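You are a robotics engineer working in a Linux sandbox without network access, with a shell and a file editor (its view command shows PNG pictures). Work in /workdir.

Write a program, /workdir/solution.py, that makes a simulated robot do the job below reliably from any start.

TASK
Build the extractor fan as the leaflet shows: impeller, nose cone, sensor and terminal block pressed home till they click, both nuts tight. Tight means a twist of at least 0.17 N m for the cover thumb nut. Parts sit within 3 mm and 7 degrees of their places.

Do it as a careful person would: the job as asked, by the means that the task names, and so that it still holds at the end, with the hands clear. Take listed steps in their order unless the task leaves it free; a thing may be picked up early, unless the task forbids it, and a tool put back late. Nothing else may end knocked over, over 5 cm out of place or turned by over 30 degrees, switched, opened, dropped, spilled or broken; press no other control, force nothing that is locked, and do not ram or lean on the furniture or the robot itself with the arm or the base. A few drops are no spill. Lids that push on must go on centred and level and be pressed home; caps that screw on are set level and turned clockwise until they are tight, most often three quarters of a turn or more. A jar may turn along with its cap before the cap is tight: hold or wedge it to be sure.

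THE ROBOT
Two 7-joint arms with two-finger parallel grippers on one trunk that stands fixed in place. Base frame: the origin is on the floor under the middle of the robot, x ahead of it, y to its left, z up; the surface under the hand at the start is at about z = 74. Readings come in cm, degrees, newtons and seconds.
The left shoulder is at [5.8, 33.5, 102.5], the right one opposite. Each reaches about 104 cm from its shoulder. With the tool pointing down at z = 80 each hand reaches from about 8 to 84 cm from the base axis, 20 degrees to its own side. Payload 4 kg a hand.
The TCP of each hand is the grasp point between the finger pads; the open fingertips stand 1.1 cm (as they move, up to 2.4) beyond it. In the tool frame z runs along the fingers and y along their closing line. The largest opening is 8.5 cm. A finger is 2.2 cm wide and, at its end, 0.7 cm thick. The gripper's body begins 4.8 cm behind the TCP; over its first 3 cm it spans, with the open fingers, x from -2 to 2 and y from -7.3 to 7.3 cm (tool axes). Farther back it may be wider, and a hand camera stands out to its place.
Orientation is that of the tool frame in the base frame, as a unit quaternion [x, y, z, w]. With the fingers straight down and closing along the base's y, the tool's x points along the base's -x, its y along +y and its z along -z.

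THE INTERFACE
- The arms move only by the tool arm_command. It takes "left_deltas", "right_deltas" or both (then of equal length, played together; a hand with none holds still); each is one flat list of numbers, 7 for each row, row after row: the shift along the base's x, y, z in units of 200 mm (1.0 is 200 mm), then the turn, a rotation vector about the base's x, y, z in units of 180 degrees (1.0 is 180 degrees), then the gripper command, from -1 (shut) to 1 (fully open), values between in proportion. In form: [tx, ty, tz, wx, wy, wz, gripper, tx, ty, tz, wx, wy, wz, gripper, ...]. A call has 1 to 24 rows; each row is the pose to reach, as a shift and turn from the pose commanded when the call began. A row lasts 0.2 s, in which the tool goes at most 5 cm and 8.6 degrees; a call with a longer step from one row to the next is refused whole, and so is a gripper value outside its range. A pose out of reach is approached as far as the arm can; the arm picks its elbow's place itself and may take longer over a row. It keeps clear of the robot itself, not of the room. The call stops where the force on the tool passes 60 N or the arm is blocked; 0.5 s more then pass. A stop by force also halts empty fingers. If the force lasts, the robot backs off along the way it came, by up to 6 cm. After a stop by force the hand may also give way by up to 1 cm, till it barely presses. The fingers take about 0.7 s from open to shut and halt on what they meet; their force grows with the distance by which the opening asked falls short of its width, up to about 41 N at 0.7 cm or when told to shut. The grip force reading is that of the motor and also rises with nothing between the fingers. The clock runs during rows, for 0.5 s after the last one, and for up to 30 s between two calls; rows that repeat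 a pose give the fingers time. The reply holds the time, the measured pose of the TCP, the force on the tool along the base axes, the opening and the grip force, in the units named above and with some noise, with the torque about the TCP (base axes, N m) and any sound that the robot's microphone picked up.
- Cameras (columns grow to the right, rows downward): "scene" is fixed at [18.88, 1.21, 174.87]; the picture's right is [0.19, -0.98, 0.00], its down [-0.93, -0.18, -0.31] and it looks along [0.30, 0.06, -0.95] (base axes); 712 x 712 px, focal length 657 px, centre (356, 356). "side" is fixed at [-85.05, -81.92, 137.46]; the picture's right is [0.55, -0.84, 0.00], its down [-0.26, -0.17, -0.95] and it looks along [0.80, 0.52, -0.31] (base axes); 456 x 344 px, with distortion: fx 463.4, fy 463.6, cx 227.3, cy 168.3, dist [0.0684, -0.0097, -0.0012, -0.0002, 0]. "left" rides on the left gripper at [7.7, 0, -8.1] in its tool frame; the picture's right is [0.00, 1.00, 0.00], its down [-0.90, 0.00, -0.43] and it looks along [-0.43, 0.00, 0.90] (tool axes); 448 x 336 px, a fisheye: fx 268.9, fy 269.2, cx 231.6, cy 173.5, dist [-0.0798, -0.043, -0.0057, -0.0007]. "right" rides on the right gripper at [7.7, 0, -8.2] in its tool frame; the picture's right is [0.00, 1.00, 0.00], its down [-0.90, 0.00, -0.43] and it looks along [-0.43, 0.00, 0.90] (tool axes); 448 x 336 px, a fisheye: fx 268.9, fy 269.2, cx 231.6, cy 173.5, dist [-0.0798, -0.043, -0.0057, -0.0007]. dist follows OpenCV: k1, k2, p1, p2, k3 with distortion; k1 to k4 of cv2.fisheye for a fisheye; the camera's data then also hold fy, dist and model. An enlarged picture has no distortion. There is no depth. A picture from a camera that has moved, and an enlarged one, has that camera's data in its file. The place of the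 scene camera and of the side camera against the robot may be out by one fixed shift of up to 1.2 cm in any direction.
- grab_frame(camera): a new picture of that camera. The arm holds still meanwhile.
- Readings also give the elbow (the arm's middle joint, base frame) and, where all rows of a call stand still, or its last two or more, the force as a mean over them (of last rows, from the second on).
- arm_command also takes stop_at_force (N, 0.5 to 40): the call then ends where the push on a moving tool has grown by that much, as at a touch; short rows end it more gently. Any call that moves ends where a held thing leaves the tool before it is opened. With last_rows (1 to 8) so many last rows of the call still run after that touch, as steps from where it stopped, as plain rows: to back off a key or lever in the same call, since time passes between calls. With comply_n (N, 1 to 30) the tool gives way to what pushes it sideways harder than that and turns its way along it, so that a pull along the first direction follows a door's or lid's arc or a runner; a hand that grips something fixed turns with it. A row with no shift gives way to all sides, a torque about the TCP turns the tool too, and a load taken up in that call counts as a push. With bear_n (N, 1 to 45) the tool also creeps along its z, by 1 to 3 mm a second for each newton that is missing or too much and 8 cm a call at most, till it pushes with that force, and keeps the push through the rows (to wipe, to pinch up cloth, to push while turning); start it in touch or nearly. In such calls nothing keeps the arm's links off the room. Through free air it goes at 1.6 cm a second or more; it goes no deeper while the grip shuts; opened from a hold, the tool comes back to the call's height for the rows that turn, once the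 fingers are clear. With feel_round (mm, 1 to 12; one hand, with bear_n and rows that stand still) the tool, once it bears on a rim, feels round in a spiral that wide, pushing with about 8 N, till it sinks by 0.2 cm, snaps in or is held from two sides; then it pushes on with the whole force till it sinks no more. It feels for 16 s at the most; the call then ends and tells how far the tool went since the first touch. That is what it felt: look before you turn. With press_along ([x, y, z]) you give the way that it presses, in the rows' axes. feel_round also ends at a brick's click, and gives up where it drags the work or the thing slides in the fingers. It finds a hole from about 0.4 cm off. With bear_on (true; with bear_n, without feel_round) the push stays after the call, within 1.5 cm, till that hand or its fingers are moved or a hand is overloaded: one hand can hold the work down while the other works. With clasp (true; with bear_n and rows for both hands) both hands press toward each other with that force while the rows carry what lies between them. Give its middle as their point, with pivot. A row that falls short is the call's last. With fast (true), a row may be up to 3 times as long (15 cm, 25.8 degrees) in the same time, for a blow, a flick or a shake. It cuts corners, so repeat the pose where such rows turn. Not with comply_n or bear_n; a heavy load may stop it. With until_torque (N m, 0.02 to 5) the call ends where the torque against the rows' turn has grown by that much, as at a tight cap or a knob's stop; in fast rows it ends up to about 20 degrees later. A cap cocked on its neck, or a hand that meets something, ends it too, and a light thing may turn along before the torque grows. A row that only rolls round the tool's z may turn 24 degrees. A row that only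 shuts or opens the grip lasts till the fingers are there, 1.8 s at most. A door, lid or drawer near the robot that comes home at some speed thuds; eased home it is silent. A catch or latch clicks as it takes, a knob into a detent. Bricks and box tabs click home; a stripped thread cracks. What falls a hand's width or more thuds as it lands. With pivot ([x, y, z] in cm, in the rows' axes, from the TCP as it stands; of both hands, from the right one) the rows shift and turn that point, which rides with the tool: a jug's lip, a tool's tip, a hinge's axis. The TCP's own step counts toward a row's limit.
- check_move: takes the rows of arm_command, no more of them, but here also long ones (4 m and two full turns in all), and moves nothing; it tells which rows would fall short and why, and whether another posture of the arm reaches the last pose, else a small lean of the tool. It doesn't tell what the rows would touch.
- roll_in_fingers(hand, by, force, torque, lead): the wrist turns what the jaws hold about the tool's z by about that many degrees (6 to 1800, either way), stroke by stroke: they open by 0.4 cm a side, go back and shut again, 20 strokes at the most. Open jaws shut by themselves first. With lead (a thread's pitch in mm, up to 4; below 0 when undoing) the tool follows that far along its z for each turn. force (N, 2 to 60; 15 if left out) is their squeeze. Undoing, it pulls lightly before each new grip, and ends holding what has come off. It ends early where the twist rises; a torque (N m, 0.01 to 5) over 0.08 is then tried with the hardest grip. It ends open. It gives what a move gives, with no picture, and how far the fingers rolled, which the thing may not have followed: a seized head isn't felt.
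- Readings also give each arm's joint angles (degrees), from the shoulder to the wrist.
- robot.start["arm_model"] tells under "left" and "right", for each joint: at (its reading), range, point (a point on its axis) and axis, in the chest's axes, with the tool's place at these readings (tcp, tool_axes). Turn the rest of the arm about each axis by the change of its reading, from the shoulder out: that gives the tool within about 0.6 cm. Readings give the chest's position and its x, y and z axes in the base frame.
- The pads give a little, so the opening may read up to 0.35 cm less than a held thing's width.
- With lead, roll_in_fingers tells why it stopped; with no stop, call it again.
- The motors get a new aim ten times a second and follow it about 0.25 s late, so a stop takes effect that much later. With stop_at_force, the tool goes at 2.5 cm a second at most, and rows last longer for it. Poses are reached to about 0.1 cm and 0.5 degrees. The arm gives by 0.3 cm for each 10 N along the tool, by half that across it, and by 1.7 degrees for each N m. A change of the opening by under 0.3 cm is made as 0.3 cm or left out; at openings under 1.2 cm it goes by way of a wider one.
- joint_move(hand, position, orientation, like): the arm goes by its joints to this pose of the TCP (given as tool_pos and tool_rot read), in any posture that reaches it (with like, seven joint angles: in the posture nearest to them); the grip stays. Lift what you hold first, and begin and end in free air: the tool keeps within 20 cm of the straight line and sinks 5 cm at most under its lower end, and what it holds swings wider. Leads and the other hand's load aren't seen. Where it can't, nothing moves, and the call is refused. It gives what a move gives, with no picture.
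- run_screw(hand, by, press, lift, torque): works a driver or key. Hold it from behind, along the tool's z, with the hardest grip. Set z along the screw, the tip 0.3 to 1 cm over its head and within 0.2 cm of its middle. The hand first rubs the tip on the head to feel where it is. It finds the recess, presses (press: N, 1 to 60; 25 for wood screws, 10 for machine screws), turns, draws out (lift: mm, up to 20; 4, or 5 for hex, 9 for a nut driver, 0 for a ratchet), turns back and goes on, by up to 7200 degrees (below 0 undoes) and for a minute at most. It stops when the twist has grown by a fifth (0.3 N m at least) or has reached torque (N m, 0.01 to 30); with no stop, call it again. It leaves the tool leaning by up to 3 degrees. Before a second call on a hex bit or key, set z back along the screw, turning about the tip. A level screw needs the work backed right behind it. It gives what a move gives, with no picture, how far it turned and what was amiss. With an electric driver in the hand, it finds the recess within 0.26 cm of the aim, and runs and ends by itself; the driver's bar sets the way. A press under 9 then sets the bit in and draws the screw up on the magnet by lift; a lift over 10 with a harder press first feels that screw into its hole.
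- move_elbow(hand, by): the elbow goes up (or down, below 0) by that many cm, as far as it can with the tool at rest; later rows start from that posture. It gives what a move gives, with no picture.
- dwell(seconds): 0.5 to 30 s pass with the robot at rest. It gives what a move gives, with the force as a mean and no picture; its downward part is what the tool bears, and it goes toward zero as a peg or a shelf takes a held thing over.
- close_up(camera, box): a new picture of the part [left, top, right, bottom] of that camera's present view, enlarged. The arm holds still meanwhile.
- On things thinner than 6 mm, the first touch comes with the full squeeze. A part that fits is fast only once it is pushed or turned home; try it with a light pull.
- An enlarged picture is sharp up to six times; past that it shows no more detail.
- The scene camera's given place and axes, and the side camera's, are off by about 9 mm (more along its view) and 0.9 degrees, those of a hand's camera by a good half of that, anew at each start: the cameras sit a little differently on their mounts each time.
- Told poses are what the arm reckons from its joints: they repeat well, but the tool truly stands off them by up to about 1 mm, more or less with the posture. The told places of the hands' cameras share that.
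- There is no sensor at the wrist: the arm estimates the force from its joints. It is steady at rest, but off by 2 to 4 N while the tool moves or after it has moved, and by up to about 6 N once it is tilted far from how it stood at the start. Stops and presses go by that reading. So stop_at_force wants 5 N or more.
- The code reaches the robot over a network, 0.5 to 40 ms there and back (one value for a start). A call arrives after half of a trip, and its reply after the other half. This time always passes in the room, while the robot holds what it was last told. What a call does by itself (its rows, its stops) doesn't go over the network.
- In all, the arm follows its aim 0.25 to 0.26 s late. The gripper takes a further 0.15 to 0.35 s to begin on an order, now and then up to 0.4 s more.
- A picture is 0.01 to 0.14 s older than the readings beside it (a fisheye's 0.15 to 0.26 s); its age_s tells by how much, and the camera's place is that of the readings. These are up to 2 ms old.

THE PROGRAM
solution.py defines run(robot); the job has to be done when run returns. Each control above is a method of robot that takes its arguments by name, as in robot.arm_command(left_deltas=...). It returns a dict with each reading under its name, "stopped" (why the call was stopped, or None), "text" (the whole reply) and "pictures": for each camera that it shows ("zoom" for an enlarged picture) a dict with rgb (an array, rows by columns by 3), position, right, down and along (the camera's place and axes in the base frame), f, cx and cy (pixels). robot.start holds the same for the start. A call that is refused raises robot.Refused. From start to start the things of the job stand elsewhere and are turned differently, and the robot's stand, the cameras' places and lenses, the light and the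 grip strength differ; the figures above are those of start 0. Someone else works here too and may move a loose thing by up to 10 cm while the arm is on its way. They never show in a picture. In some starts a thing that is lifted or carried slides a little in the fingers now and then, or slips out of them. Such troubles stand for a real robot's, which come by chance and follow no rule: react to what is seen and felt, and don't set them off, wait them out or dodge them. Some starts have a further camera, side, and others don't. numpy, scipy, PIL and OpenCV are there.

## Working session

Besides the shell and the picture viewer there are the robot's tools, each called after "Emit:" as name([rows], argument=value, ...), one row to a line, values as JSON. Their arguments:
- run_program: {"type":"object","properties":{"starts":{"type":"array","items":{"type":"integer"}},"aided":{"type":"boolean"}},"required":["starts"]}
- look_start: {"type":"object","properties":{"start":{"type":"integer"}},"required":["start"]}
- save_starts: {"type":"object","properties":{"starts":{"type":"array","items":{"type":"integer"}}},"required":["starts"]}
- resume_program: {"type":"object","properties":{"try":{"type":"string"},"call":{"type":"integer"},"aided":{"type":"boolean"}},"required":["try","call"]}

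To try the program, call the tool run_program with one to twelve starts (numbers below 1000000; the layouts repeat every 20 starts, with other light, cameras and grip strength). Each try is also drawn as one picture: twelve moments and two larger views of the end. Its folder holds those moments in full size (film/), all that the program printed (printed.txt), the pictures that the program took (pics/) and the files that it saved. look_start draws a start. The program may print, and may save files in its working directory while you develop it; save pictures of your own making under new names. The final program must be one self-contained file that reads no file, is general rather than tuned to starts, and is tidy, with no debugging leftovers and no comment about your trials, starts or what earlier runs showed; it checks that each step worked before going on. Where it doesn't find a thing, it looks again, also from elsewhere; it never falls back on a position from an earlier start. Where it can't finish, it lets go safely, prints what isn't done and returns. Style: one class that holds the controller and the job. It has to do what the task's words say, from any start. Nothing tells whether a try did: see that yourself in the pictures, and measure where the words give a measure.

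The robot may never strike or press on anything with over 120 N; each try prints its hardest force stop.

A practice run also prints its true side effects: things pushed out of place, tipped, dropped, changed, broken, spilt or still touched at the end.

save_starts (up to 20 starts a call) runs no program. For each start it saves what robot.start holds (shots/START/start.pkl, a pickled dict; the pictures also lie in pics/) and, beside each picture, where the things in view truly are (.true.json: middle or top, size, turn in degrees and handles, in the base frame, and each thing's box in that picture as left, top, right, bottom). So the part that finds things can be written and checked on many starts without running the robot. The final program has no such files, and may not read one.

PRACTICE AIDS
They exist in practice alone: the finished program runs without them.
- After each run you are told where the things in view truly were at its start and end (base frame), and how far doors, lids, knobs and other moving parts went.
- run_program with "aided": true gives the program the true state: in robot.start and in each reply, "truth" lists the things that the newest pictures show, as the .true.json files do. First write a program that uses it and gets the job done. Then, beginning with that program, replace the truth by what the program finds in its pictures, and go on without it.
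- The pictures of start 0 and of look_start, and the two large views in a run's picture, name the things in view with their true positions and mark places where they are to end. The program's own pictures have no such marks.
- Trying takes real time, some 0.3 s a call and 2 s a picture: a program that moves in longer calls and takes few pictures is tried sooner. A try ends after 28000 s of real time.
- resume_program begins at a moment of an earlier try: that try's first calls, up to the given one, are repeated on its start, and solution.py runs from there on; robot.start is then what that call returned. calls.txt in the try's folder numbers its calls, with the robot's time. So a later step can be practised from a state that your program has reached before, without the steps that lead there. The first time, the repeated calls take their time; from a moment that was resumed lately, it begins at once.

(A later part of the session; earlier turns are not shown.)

```bash
cd /workdir; ls; ls dev; wc -l dev/core.py; cat mk.sh
```

```text
dev
dv.sh
ev.sh
lg.sh
m0.png
m12.png
m16.png
m4.png
m8.png
mk.sh
mont.py
pics
runs
shots
solution.py
start0
tv.py
v.png
v2.png
v3.png
_a.png
_b.png
_board.png
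_c.png
_capac.png
_cone.png
_imp.png
_motor.png
_sensor.png
_term.png
base.py
core.py
core_v1.py
core_v2.py
core_v3.py
core_v4.py
core_v5.py
core_v6.py
core_v7.py
drop.py
e1.py
e2.py
e3.py
ed.py
full.py
g1.py
g10.py
g11.py
g12.py
g13.py
g14.py
g15.py
g2.py
g3.py
g4.py
g5.py
g6.py
g7.py
g8.py
g9.py
harness.py
kin.py
kin2.py
mk2.py
mk3.py
mock.py
off.py
p1.pkl
p2.pkl
p3.pkl
pr.pkl
r1.py
r2.py
stop.py
truth.py
vis0.py
vload.py
vw.py
x1.py
x2.py
x3.py
x4.py
x5.py
x6.py
x7.py
xf.py
xlib.py
1484 dev/core.py
#!/bin/bash
# mk.sh files... : core + harness + experiment files -> solution.py
cd /workdir; (sed '/^def run(robot)/,$d' dev/core.py; cat dev/harness.py; for f in "$@"; do cat dev/$f; done) > solution.py; python3 -c "import solution"
```

```bash
cd /workdir; sed -n 1,520p dev/core.py
```

```text
"""Builds the extractor fan of the leaflet, guided by the two hand cameras.

Lengths are in cm and angles in degrees. Poses are 4x4 matrices in the base frame.
"""
from contextlib import suppress
from itertools import accumulate, product
from operator import itemgetter
from types import SimpleNamespace as Record

import cv2
import numpy as np
from scipy.spatial.transform import Rotation

first, second = itemgetter(0), itemgetter(1)


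# ---------------------------------------------------------------- poses

def frame(position=(0, 0, 0), turn=(0, 0, 0)):
    pose = np.eye(4)
    pose[:3, :3] = cv2.Rodrigues(np.radians(np.array(turn, float)))[0]
    pose[:3, 3] = position
    return pose


def shift(x=0., y=0., z=0.):
    return frame((x, y, z))


def turn(x=0., y=0., z=0.):
    return frame(turn=(x, y, z))


def inv(pose):
    return np.linalg.inv(pose)


def carry(pose, points):
    return np.asarray(points, float) @ pose[:3, :3].T + pose[:3, 3]


def turn_between(a, b):
    """Rotation vector, in base axes, that takes the axes of a to those of b."""
    return Rotation.from_matrix(b[:3, :3] @ a[:3, :3].T).as_rotvec(degrees=True)


def azimuth(vector):
    return np.degrees(np.arctan2(vector[1], vector[0]))


def wrap(angle, period=360.):
    return (angle + period / 2) % period - period / 2


def pointing_down(position, heading=0., lean=0.):
    """Tool pose with its camera toward `heading`; a positive lean raises the camera."""
    return shift(*position) @ turn(z=heading) @ turn(x=180) @ turn(y=lean)


def level(pose, z):
    """The pose set upright at a height."""
    return shift(*pose[:2, 3], z) @ turn(z=azimuth(pose[:, 0]))


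def swing(a, b):
    """Rotation vector of the shortest turn from one direction to another."""
    axis = np.cross(a, b)
    return axis / max(norm(axis), 1e-9) * np.degrees(np.arctan2(norm(axis), np.dot(a, b)))


def norm(vectors):
    return np.linalg.norm(vectors, axis=-1)


def alike(a, b, reach):
    return norm((a - b)[:3, 3]) < reach and norm(turn_between(a, b)) < 20


def path(stations, step=3., angle=8.2):
    """Poses at most a step and an angle apart, on straight, eased legs from station to station."""
    poses = []
    for start, goal in zip(stations, stations[1:]):
        span, rotation = (goal - start)[:3, 3], turn_between(start, goal)
        count = int(1.3 * max(norm(span) / step, norm(rotation) / angle) + .999)
        for t in np.linspace(0, 1, count + 1)[1:]:
            t -= .3 * np.sin(2 * np.pi * t) / (2 * np.pi)
            poses.append(turn(*rotation * t) @ start)
            poses[-1][:3, 3] = start[:3, 3] + span * t
    return poses or stations[-1:]


# ---------------------------------------------------------------- shapes
# An edge is a row of samples: point, tangent, and the way to its brighter side (or zero).
# A solid is an upright disc or box, hollow where it has an inner size.

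def circle(radius, z, x=0., y=0., bright=0):
    count = int(np.clip(radius * 25, 14, 72))
    angles = (np.arange(count) + .5) * 2 * np.pi / count
    out = np.c_[np.cos(angles), np.sin(angles), np.zeros(count)]
    return np.hstack([(x, y, z) + radius * out, np.cross((0, 0, 1), out), bright * out])


def segment(start, end, bright=(0, 0, 0)):
    start, span = np.array(start, float), np.subtract(end, start)
    count = int(np.clip(norm(span) * 4, 3, 24))
    points = start + np.linspace(.1, .9, count)[:, None] * span
    return np.hstack([points, np.tile(np.r_[span / norm(span), bright], (count, 1))])


def rectangle(a, b, z, x=0., y=0., bright=0):
    corners = [(x + a, y - b, z), (x + a, y + b, z), (x - a, y + b, z), (x - a, y - b, z)]
    outward = np.array([(1, 0, 0), (0, 1, 0), (-1, 0, 0), (0, -1, 0)])
    return np.vstack([segment(corners[i], corners[(i + 1) % 4], bright * outward[i])
                      for i in range(4)])


def cuboid(a, b, z0, z1, x=0., y=0., bright=0):
    uprights = [segment((x + i, y + j, z0), (x + i, y + j, z1)) for i in (-a, a) for j in (-b, b)]
    return np.vstack([rectangle(a, b, z, x, y, bright) for z in (z0, z1)] + uprights)


def placed(edges, pose):
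    return np.hstack([carry(pose, edges[:, :3]), edges[:, 3:6] @ pose[:3, :3].T, edges[:, 6:] @ pose[:3, :3].T])


def disc(radius, z0, z1, x=0., y=0., inner=None):
    return Record(round=True, middle=np.array([x, y]), z0=z0, z1=z1, outer=radius, inner=inner)


def box(half, z0, z1, x=0., y=0., inner=None):
    return Record(round=False, middle=np.array([x, y]), z0=z0, z1=z1, outer=np.array(half),
                  inner=inner and np.array(inner))


def shape(edges, solids, flanks=(), period=0, hue=None, band=None, grain=.1, bulk=()):
    """`flanks` (x, y, z0, z1, radius) are round walls, whose outline depends on the viewer.

    The shape repeats every `period` degrees about z (0: round) and is sought at `grain` cm a pixel.
    It shows its `hue` all over, or only at the points of a `band`.
    `bulk` is further room that it takes up without hiding its own edges.
    """
    edges = np.vstack(edges)
    top = max(solid.z1 for solid in solids)
    return Record(edges=edges, solids=solids, flanks=flanks, period=period, hue=hue, band=band, grain=grain,
                  bulk=solids + list(bulk), height=top, radius=norm(edges[:, :3] - (0, 0, top / 2)).max())


POSTS = ((6.4, -6.4), (-6.4, 6.4))

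PLATE = shape(
    [circle(4.885, 4.13, bright=-1), circle(4.59, 4.13, bright=1),
     circle(2.254, 1.29, bright=-1), circle(1.936, 1.29, bright=1),
     circle(1.23, 1.5, -6.3, -4.5, -1), circle(.94, 1.5, -6.3, -4.5, 1),
     rectangle(7.81, 7.81, 1.39, bright=1), rectangle(8.105, 8.105, 1.39, bright=-1),
     rectangle(8.445, 8.445, .5, bright=-1), rectangle(.54, 2.84, 1.5, 6.4, 1.2, -1),
     cuboid(.94, 1.336, .5, 1.485, -6.4, .5, 1), cuboid(1.843, .94, .5, 1.48, 0, -6.35, 1)]
    + [segment(*carry(turn(z=k), [(r0, .372 * s, .535), (r1, .372 * s, .535), (0, -s, 0)]))
       for k in (0, 90, 180, 270) for s in (-1, 1) for r0, r1 in ((.5, 1.9), (2.4, 4.5))]
    + [circle(.5, 6.82, x, y) for x, y in POSTS],
    [box((8.1, 8.1), .5, 1.39, inner=(7.81, 7.81)),
     disc(4.885, .5, 4.13, inner=4.59), disc(2.254, .5, 1.29, inner=1.936),
     disc(1.23, .5, 1.5, -6.3, -4.5, inner=.94), box((.54, 2.84), .5, 1.5, 6.4, 1.2),
     box((.94, 1.336), .5, 1.485, -6.4, .5), box((1.843, .94), .5, 1.48, 0, -6.35)]
    + [disc(r, .5, z, x, y) for x, y in POSTS for r, z in ((.5, 6.82), (.3, 8.3))],
    [(x, y, z0, z1, r) for x, y in POSTS for z0, z1, r in ((1.5, 6.82, .5), (6.82, 8.2, .3))],
    period=360, grain=.2)

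TRAY = shape([rectangle(11.45, 14.45, 1.2, bright=1)], [box((11.4, 14.4), 0, 1.2, inner=(11.1, 14.1))],
             period=180, grain=.3, bulk=[box((11.5, 14.5), 0, 1.25, inner=(11.1, 14.1))])

HOLDER = shape([cuboid(.88, 2, 0, .95)], [box((.88, 2), 0, .95)])

BACKDROP = shape([cuboid(10, 20, 0, 32, x=10)], [box((10, 20), 0, 32, x=10)])

MOTOR = shape(
    [circle(1.9, z) for z in (.14, .79, 1.68, 2.24)]
    + [circle(1.75, 0), circle(1.75, 2.39), circle(.5, 2.56), circle(.22, 3.8)],
    [disc(1.9, .14, 2.24), disc(1.75, 0, 2.39), disc(.5, 0, 2.56), disc(.3, 0, 3.8)],
    [(0, 0, .1, 2.24, 1.9), (0, 0, 2.56, 3.7, .3)],
    hue=26, band=np.vstack([circle(1.9, z)[:, :3] for z in (.95, 1.25, 1.55)]))

BLADE = np.array([(1.6, -.81, .2), (4.19, -.81, .2), (4.19, .865, 1.04), (1.6, .865, 1.04)])
IMPELLER = shape(
    [circle(1.39, 2.01), circle(.5, 2.63), circle(.5, 2.03)]
    + [segment(*carry(turn(z=k * 360 / 7), BLADE[i:i + 2])) for k in range(7) for i in range(3)],
    [disc(1.39, 0, 2.01), disc(.5, 0, 2.65)],
    [(0, 0, 1.2, 2.01, 1.39), (0, 0, 2.03, 2.63, .5)],
    period=360 / 7, hue=215, bulk=[disc(4.3, .1, 1.1)])

CONE = shape([circle(1.1, .05), circle(1.1, .67), circle(1.08, 1.05)],
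             [disc(1.1, 0, .98), disc(.5, 0, 1.5)], [(0, 0, 0, .98, 1.1)])

CHIPS = np.vstack([rectangle(.475, .465, .3, -2.075, -1.265, -1), rectangle(.4, .815, .3, -2.35, 1.115)])
BOARD = shape([cuboid(.19, 2.5, 0, 4.2)] + [placed(CHIPS, turn(z=k) @ turn(y=90)) for k in (0, 180)],
              [box((.19, 2.5), 0, 4.2)], period=180, hue=130)

CAPACITOR = shape([circle(.895, .07), circle(.895, 3.7), circle(.76, 3.8)],
                  [disc(.895, 0, 3.7), disc(.76, 0, 3.8)], [(0, 0, 0, 3.7, .895)], hue=48)

SENSOR = shape([cuboid(.58, .98, .02, 3.38)], [box((.58, .98), .02, 3.38)], period=180, hue=0)

TERMINAL = shape([cuboid(.58, 1.48, .02, 2.98)], [box((.58, 1.48), .02, 2.98)], period=180, hue=24)

COVER = shape(
    [cuboid(8.5, 8.5, 0, 6.7), circle(1.7, 8.11), circle(1.51, 8.3)]
    + [circle(.42, 6.7, x, y, 1) for x, y in POSTS]
    + [circle(2.005 + .749 * k + .338 * i, 6.82, bright=2 * i - 1) for k in range(6) for i in (0, 1)],
    [box((8.5, 8.5), 0, 6.7), disc(1.7, 6.7, 8.11), disc(1.51, 6.7, 8.3)],
    [(0, 0, 6.9, 8.11, 1.7)], period=180, grain=.15)

NUT = shape([circle(1.2, 2.15), circle(.33, 2.12, bright=1), circle(1.2, .78), circle(.69, 0)],
            [disc(1.2, .78, 2.15, inner=.4), disc(.69, 0, .78)],
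            [(0, 0, .88, 2.05, 1.26), (0, 0, 0, .78, .69)], bulk=[disc(1.25, .78, 2.15)])

SHAPES = {'plate': PLATE, 'parts tray': TRAY, 'cover tray': TRAY, 'motor': MOTOR,
          'impeller': IMPELLER, 'nose cone': CONE, 'timer board': BOARD, 'capacitor': CAPACITOR,
          'sensor': SENSOR, 'terminal block': TERMINAL, 'cover': COVER,
          'first nut': NUT, 'second nut': NUT, 'holder': HOLDER,
          'behind parts tray': BACKDROP, 'behind cover tray': BACKDROP}


def step(tray, seat, depth, grips, tilts, thread=0., clicks=False, marked=False):
    """A part comes from a tray and goes `depth` into its `seat` on the plate.

    Its `grips` are (heading, width, height of the fingertips). It can rest at any of the `tilts`, and
    comes at the first. A nut has that much `thread` to run down. A `marked` part shows which way up it
    belongs only by the look of its top face.
    """
    return Record(tray=tray, seat=seat, depth=depth, grips=grips, tilts=tilts, thread=thread, clicks=clicks,
                  marked=marked)


STEPS = {
    'motor': step('parts tray', shift(z=.535), .76, [(0, 3.8, 1.05)], (0, 90, 137)),
    'impeller': step('parts tray', shift(z=3.1), 1.25, [(0, 2.78, 1.25)], (0, 157), clicks=True),
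    'nose cone': step('parts tray', shift(z=5.12), .65, [(0, 2.2, .2)], (0, 90, 180), clicks=True),
    'timer board': step('parts tray', shift(6.4, 1.2, .5), 1, [(0, 5, 2.6)], (0, 90)),
    'capacitor': step('parts tray', shift(-6.3, -4.5, .5), 1, [(0, 1.8, 2)], (0, 90, 180), marked=True),
    'sensor': step('parts tray', shift(-6.4, .5, .5), 1, [(0, 2, 2.1)], (90, 0), clicks=True, marked=True),
    'terminal block': step('parts tray', shift(0, -6.35, .5) @ turn(z=90), 1, [(0, 3, 1.8)], (90, 0),
                           clicks=True, marked=True),
    'cover': step('cover tray', shift(z=.5), 1.5, [(0, 3.4, 6.95), (90, 3.4, 6.95)], (0,)),
    'first nut': step('cover tray', shift(*POSTS[0], 7.29), 1, [(0, 2.5, 1.1)], (0, 54, 90, 180), thread=.58),
    'second nut': step('cover tray', shift(*POSTS[1], 7.29), 1, [(0, 2.5, 1.1)], (0, 54, 90, 180), thread=.58),
}


def is_round(name):
    return SHAPES[name].period < 180


def middle(name, pose):
    return carry(pose, (0, 0, SHAPES[name].height / 2))


def hull(name, pose):
    """Points that span a thing at a pose."""
    return np.vstack([pose[:3, 3], carry(pose, SHAPES[name].edges[:, :3])])


def turned(name, pose, rotation):
    """The pose after a turn about the thing's middle, by a rotation vector in base axes."""
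    centre = middle(name, pose)
    return frame(centre, rotation) @ shift(*-centre) @ pose


def grounded(name, pose, floor=0.):
    return shift(z=floor - hull(name, pose)[:, 2].min()) @ pose


def settled(name, pose, floor):
    """The pose in which a part comes to rest when it is let go on a floor."""
    up = pose[2, :3]
    ups = np.vstack([np.eye(3), -np.eye(3)])
    if is_round(name):
        ups = [(turn(z=azimuth(up)) @ turn(y=tilt))[:3, 2] for tilt in STEPS[name].tilts]
    return grounded(name, turned(name, pose, swing(pose[:3, :3] @ max(ups, key=up.dot), (0, 0, 1))), floor)


def rests(name, tilts=None):
    """The ways in which a part can lie on a level floor, or lean on something at other tilts."""
    on_edge = [turn(x=90)] if STEPS[name].marked and not is_round(name) else []
    return [grounded(name, pose) for pose in [turn(y=tilt) for tilt in tilts or STEPS[name].tilts] + on_edge]


def leanings(name, step):
    return rests(name, range(0, min(max(STEPS[name].tilts) + 45, 181), step))


def twins(name):
    """The turns about its axis that leave a part as it was."""
    return [turn(z=angle) for angle in range(0, 360, 15 if is_round(name) else 180)]


def fingertip(opening):
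    """How far the fingertips stand beyond the TCP."""
    return .95 * np.sqrt(5.715 ** 2 - (opening / 2 - .49) ** 2) - 2.99


def gripper(opening):
    """The solids of a hand, in its tool frame."""
    tip, y = fingertip(opening), opening / 2
    fingers = [box(half, z0, z1, y=side * (y + offset)) for side in (-1, 1)
               for half, z0, z1, offset in (((1.1, .33), tip - 3.75, tip, .33),
                                            ((1.1, .3), tip - 4.3, tip - .65, .95),
                                            ((1.8, 1.55), -5.5, tip - 4.2, 1.55))]
    return fingers + [box((2, 6.3 + .14 * opening), -10, -4.9), box((4.6, 4.6), -32, -9.5),
                      box((1.2, 2), -12.2, -8.4, x=-4.2), box((3, 1.4), -11.7, -8.3, x=7),
                      box((4, 4.6), -16.3, -14, x=4)]


def wire(solids):
    """Points along the edges of boxes, close together on the slim ones."""
    points = []
    for solid in solids:
        low = np.r_[solid.middle - solid.outer, solid.z0]
        high = np.r_[solid.middle + solid.outer, solid.z1]
        step = .3 if solid.outer[1] < .5 else .9
        grid = np.stack(np.meshgrid(*[np.linspace(a, b, int((b - a) / step) + 2)
                                      for a, b in zip(low, high)]), -1).reshape(-1, 3)
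        points.append(grid[(np.isclose(grid, low) | np.isclose(grid, high)).sum(1) >= 2])
    return np.vstack(points)


def distance(points, solids):
    """The least distance from any of the points to any of the solids, below zero inside."""
    least = np.inf
    for solid in solids:
        offset = np.abs(points[:, :2] - solid.middle)

        def beyond(size):
            if solid.round:
                return norm(offset) - size
            return norm(np.maximum(offset - size, 0)) + np.minimum((offset - size).max(1), 0)

        across = beyond(solid.outer)
        if solid.inner is not None:
            across = np.maximum(across, -beyond(solid.inner))
        gaps = np.c_[across, np.maximum(solid.z0 - points[:, 2], points[:, 2] - solid.z1)]
        least = min(least, (norm(np.maximum(gaps, 0)) + np.minimum(gaps.max(1), 0)).min())
    return least


def hidden(points, eye, solids, slack=.03):
    """Which of the points the solids hide from the eye."""
    rays = np.where(np.abs(eye - points) < 1e-9, 1e-9, eye - points)
    result = np.zeros(len(points), bool)
    for solid in solids:
        start, ray = points[:, :2] - solid.middle, rays[:, :2]

        def crossing(size):
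            if solid.round:
                a, b = (ray * ray).sum(1), (start * ray).sum(1)
                root = np.sqrt(np.maximum(b * b - a * ((start * start).sum(1) - size ** 2), 0))
                return (-b - root) / a, (-b + root) / a
            sides = np.stack([(-size - start) / ray, (size - start) / ray])
            return sides.min(0).max(1), sides.max(0).min(1)

        levels = (np.array([[solid.z0 + slack], [solid.z1 - slack]]) - points[:, 2]) / rays[:, 2]
        enter, leave = crossing(solid.outer - slack)
        near = np.maximum(np.maximum(levels.min(0), enter), 0)
        far = np.minimum(np.minimum(levels.max(0), leave), 1)
        hit = near < far
        if solid.inner is not None:
            enter, leave = crossing(solid.inner + slack)
            hit &= (near < enter) | (far > leave)
        result |= hit
    return result


def outline(model, eye):
    """The edge samples of a shape that an eye, given in the shape's frame, can see."""
    edges = [model.edges]
    for x, y, z0, z1, radius in model.flanks:
        toward = eye[:2] - (x, y)
        if norm(toward) > radius:
            for angle in np.radians(azimuth(toward)) + np.arccos(radius / norm(toward)) * np.array([-1, 1]):
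                spot = (x + radius * np.cos(angle), y + radius * np.sin(angle))
                edges.append(segment((*spot, z0), (*spot, z1)))
    edges = np.vstack(edges)
    return edges[~hidden(edges[:, :3], eye, model.solids)]


# ---------------------------------------------------------------- the robot and the job

SIDE = {'left': 1, 'right': -1}
MOUNT = shift(7.7, 0, -8.15) @ turn(y=-25.47) @ turn(z=90)
STIFFNESS = np.array([25, 25, 15])      # N a cm by which the commanded pose lies beyond a touch
TRAY_FLOOR = .4
HEADROOM = 5.5          # height over the table that clears any small part
THREAD_PITCH = .1
TIGHT = .3              # N m, well over the 0.17 asked for

# Joint angles: parked with the elbow up and out, and the lowest and highest that are easy and that are usable.
HOME = np.array([-78.4, 16.3, -78.5, 98.6, 16.3, 78.5, -2.9])
EASY = np.array([(-110, -80, -120, 65, -90, 35, -60), (110, 80, 120, 130, 90, 88, 60)])
USABLE = np.array([(-173, -108, -173, 15, -173, 8, -173), (173, 108, 173, 144, 173, 115, 173)])
ELBOW_ROOM = 55         # a wall may stand beside the table: no joint goes farther to the side

# How far a pose may be off along and about x, y and z.
FREE = (2, 2, 2, 5, 5, 10)
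RESTING = (1, 1, .01, .1, .1, 10)
TUMBLED = (2, 2, 2, 20, 20, 20)


class Mishap(Exception):
    """An attempt went wrong; another may succeed."""


class FanBuilder:
    def __init__(self, robot):
        self.robot = robot
        self.readings = dict(robot.start)
        self.chest = shift(*robot.start['chest position'])
        self.arm = {hand: Record(**{key: np.array(value) for key, value in robot.start['arm_model'][hand].items()})
                    for hand in SIDE}
        self.home = {hand: self.kinematics(hand, HOME)[0] for hand in SIDE}
        self.lens = {hand: robot.start['pictures'][hand] for hand in SIDE}
        self.bias = {hand: np.eye(4) for hand in SIDE}
        self.mount = {hand: MOUNT for hand in SIDE}
        self.white = {hand: np.ones(3) for hand in SIDE}
        self.asked = {hand: 8.5 for hand in SIDE}
        self.held = {hand: None for hand in SIDE}
        self.worker = {}        # tray: the hand on its side
        self.where = {}         # thing: its pose, as far as it is known
        self.seated = {}        # part: its pose on the plate
        self.clicked = set()
        self.finished = []
        self.tried = []         # tool poses of the grasps made so far
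        self.barred = []        # tool poses on the way to which the arm was blocked
        self.last_seen = None
        self.heard = []
        self.table = 74.
        self.table_for = {}     # hand: the table's height as its camera sees it
        self.busy = set(SIDE)
        self.still = False
        self.aim = {hand: self.pose(hand) for hand in SIDE}

    # ------------------------------------------------------------ moving

    def call(self, control, **arguments):
        """Uses a control, takes its readings and notices a load that is gone."""
        try:
            reply = getattr(self.robot, control)(**arguments)
        except self.robot.Refused as refusal:
            raise Mishap(str(refusal)) from refusal
        self.readings.update(reply)
        self.still = control in ('dwell', 'close_up')
        self.heard.append(str(reply.get('heard')))
        for hand, load in self.held.items():
            if load and self.read(hand, 'opening') < load.width - .7:
                self.held[hand], self.aim[hand] = None, self.pose(hand)
                self.last_seen = middle(load.name, self.aim[hand] @ load.pose)
                raise Mishap(f'the {load.name} left the fingers')
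        return reply

    def read(self, hand, name):
        return np.array(self.readings[f'{hand}_{name}'], float)

    def pose(self, hand):
        """The tool's pose from the readings, less the offset that they have against the camera's."""
        pose = shift(*self.read(hand, 'tool_pos') + self.bias[hand][:3, 3])
        told = Rotation.from_quat(self.read(hand, 'tool_rot')).as_matrix()
        pose[:3, :3] = self.bias[hand][:3, :3] @ told
        return pose

    def bearing(self, hand, point):
        """The direction from an arm's shoulder to a point."""
        return azimuth(point - carry(self.chest, self.arm[hand].point[1]))

    def kinematics(self, hand, joints):
        """The tool's pose at some joint angles, and the axes and places of the joints."""
        arm, links = self.arm[hand], np.tile(np.eye(4), (7, 1, 1))
        links[:, :3, :3] = Rotation.from_rotvec(arm.axis * np.radians(joints - arm.at)[:, None]).as_matrix()
        links[:, :3, 3] = arm.point - np.einsum('nij,nj->ni', links[:, :3, :3], arm.point)
        links = self.chest @ np.array(list(accumulate(links, np.matmul)))
        tool = shift(*arm.tcp)
        tool[:3, :3] = arm.tool_axes.T
        axes, points = (np.einsum('nij,nj->ni', links[:, :3, :3], vectors) for vectors in (arm.axis, arm.point))
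        return links[-1] @ tool, axes, points + links[:, :3, 3]

    def rehearse(self, hand, joints, poses, room=ELBOW_ROOM):
        """The strain after an arm follows poses with the least motion: 0 if easy, 1 if it meets a limit."""
        for pose in poses + 2 * poses[-1:]:
            tool, axes, points = self.kinematics(hand, joints)
            strain = ((joints - EASY) / (USABLE - EASY)).max()
            if strain >= 1 or np.abs(points[:, 1]).max() > room:
                return 1
            slopes = np.hstack([np.cross(axes, tool[:3, 3] - points) / 100, axes]).T
            error = np.r_[np.degrees((pose - tool)[:3, 3] / 100), turn_between(tool, pose)]
            joints = joints + slopes.T @ np.linalg.solve(slopes @ slopes.T + 1e-5 * np.eye(6), error)
        return np.clip(strain, 0, 1)

    def strain(self, hand, pose):
        if any(alike(pose, barred, 5) for barred in self.barred):
            return 1
        return self.rehearse(hand, HOME, path([self.home[hand], pose], 10, 25), ELBOW_ROOM - 3)

    def follow(self, hand, poses, **options):
        """Plays poses as rows and keeps track of the commanded pose; returns the last reply."""
        calls = -(-len(poses) // 24)
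        start = self.aim[hand]
        for batch in np.array_split(poses, calls):
            rows = [np.r_[(pose[:3, 3] - start[:3, 3]) / 20, turn_between(start, pose) / 180,
                          self.asked[hand] / 4.25 - 1] for pose in batch]
            reply = self.call('arm_command', **{hand + '_deltas': np.ravel(rows).tolist()}, **options)
            way, start = batch[-1][:3, 3] - start[:3, 3], batch[-1]
            if reply['stopped']:
                break
        reached = self.pose(hand)
        offset, twist = reached[:3, 3] - start[:3, 3], turn_between(start, reached)
        along = way * (way @ offset) / max(way @ way, 1e-9)
        if reply['stopped']:
            on_line = norm(offset - along) < .2 and norm(twist) < 1
            self.aim[hand] = shift(*along) @ start if on_line else reached
        elif norm(self.read(hand, 'ft_force')) > 9:
            self.aim[hand] = start
        else:
            trust = 1 if norm(offset) > .35 else .25
            self.aim[hand] = frame(start[:3, 3] + trust * offset, trust * twist) @ frame(-start[:3, 3]) @ start
```

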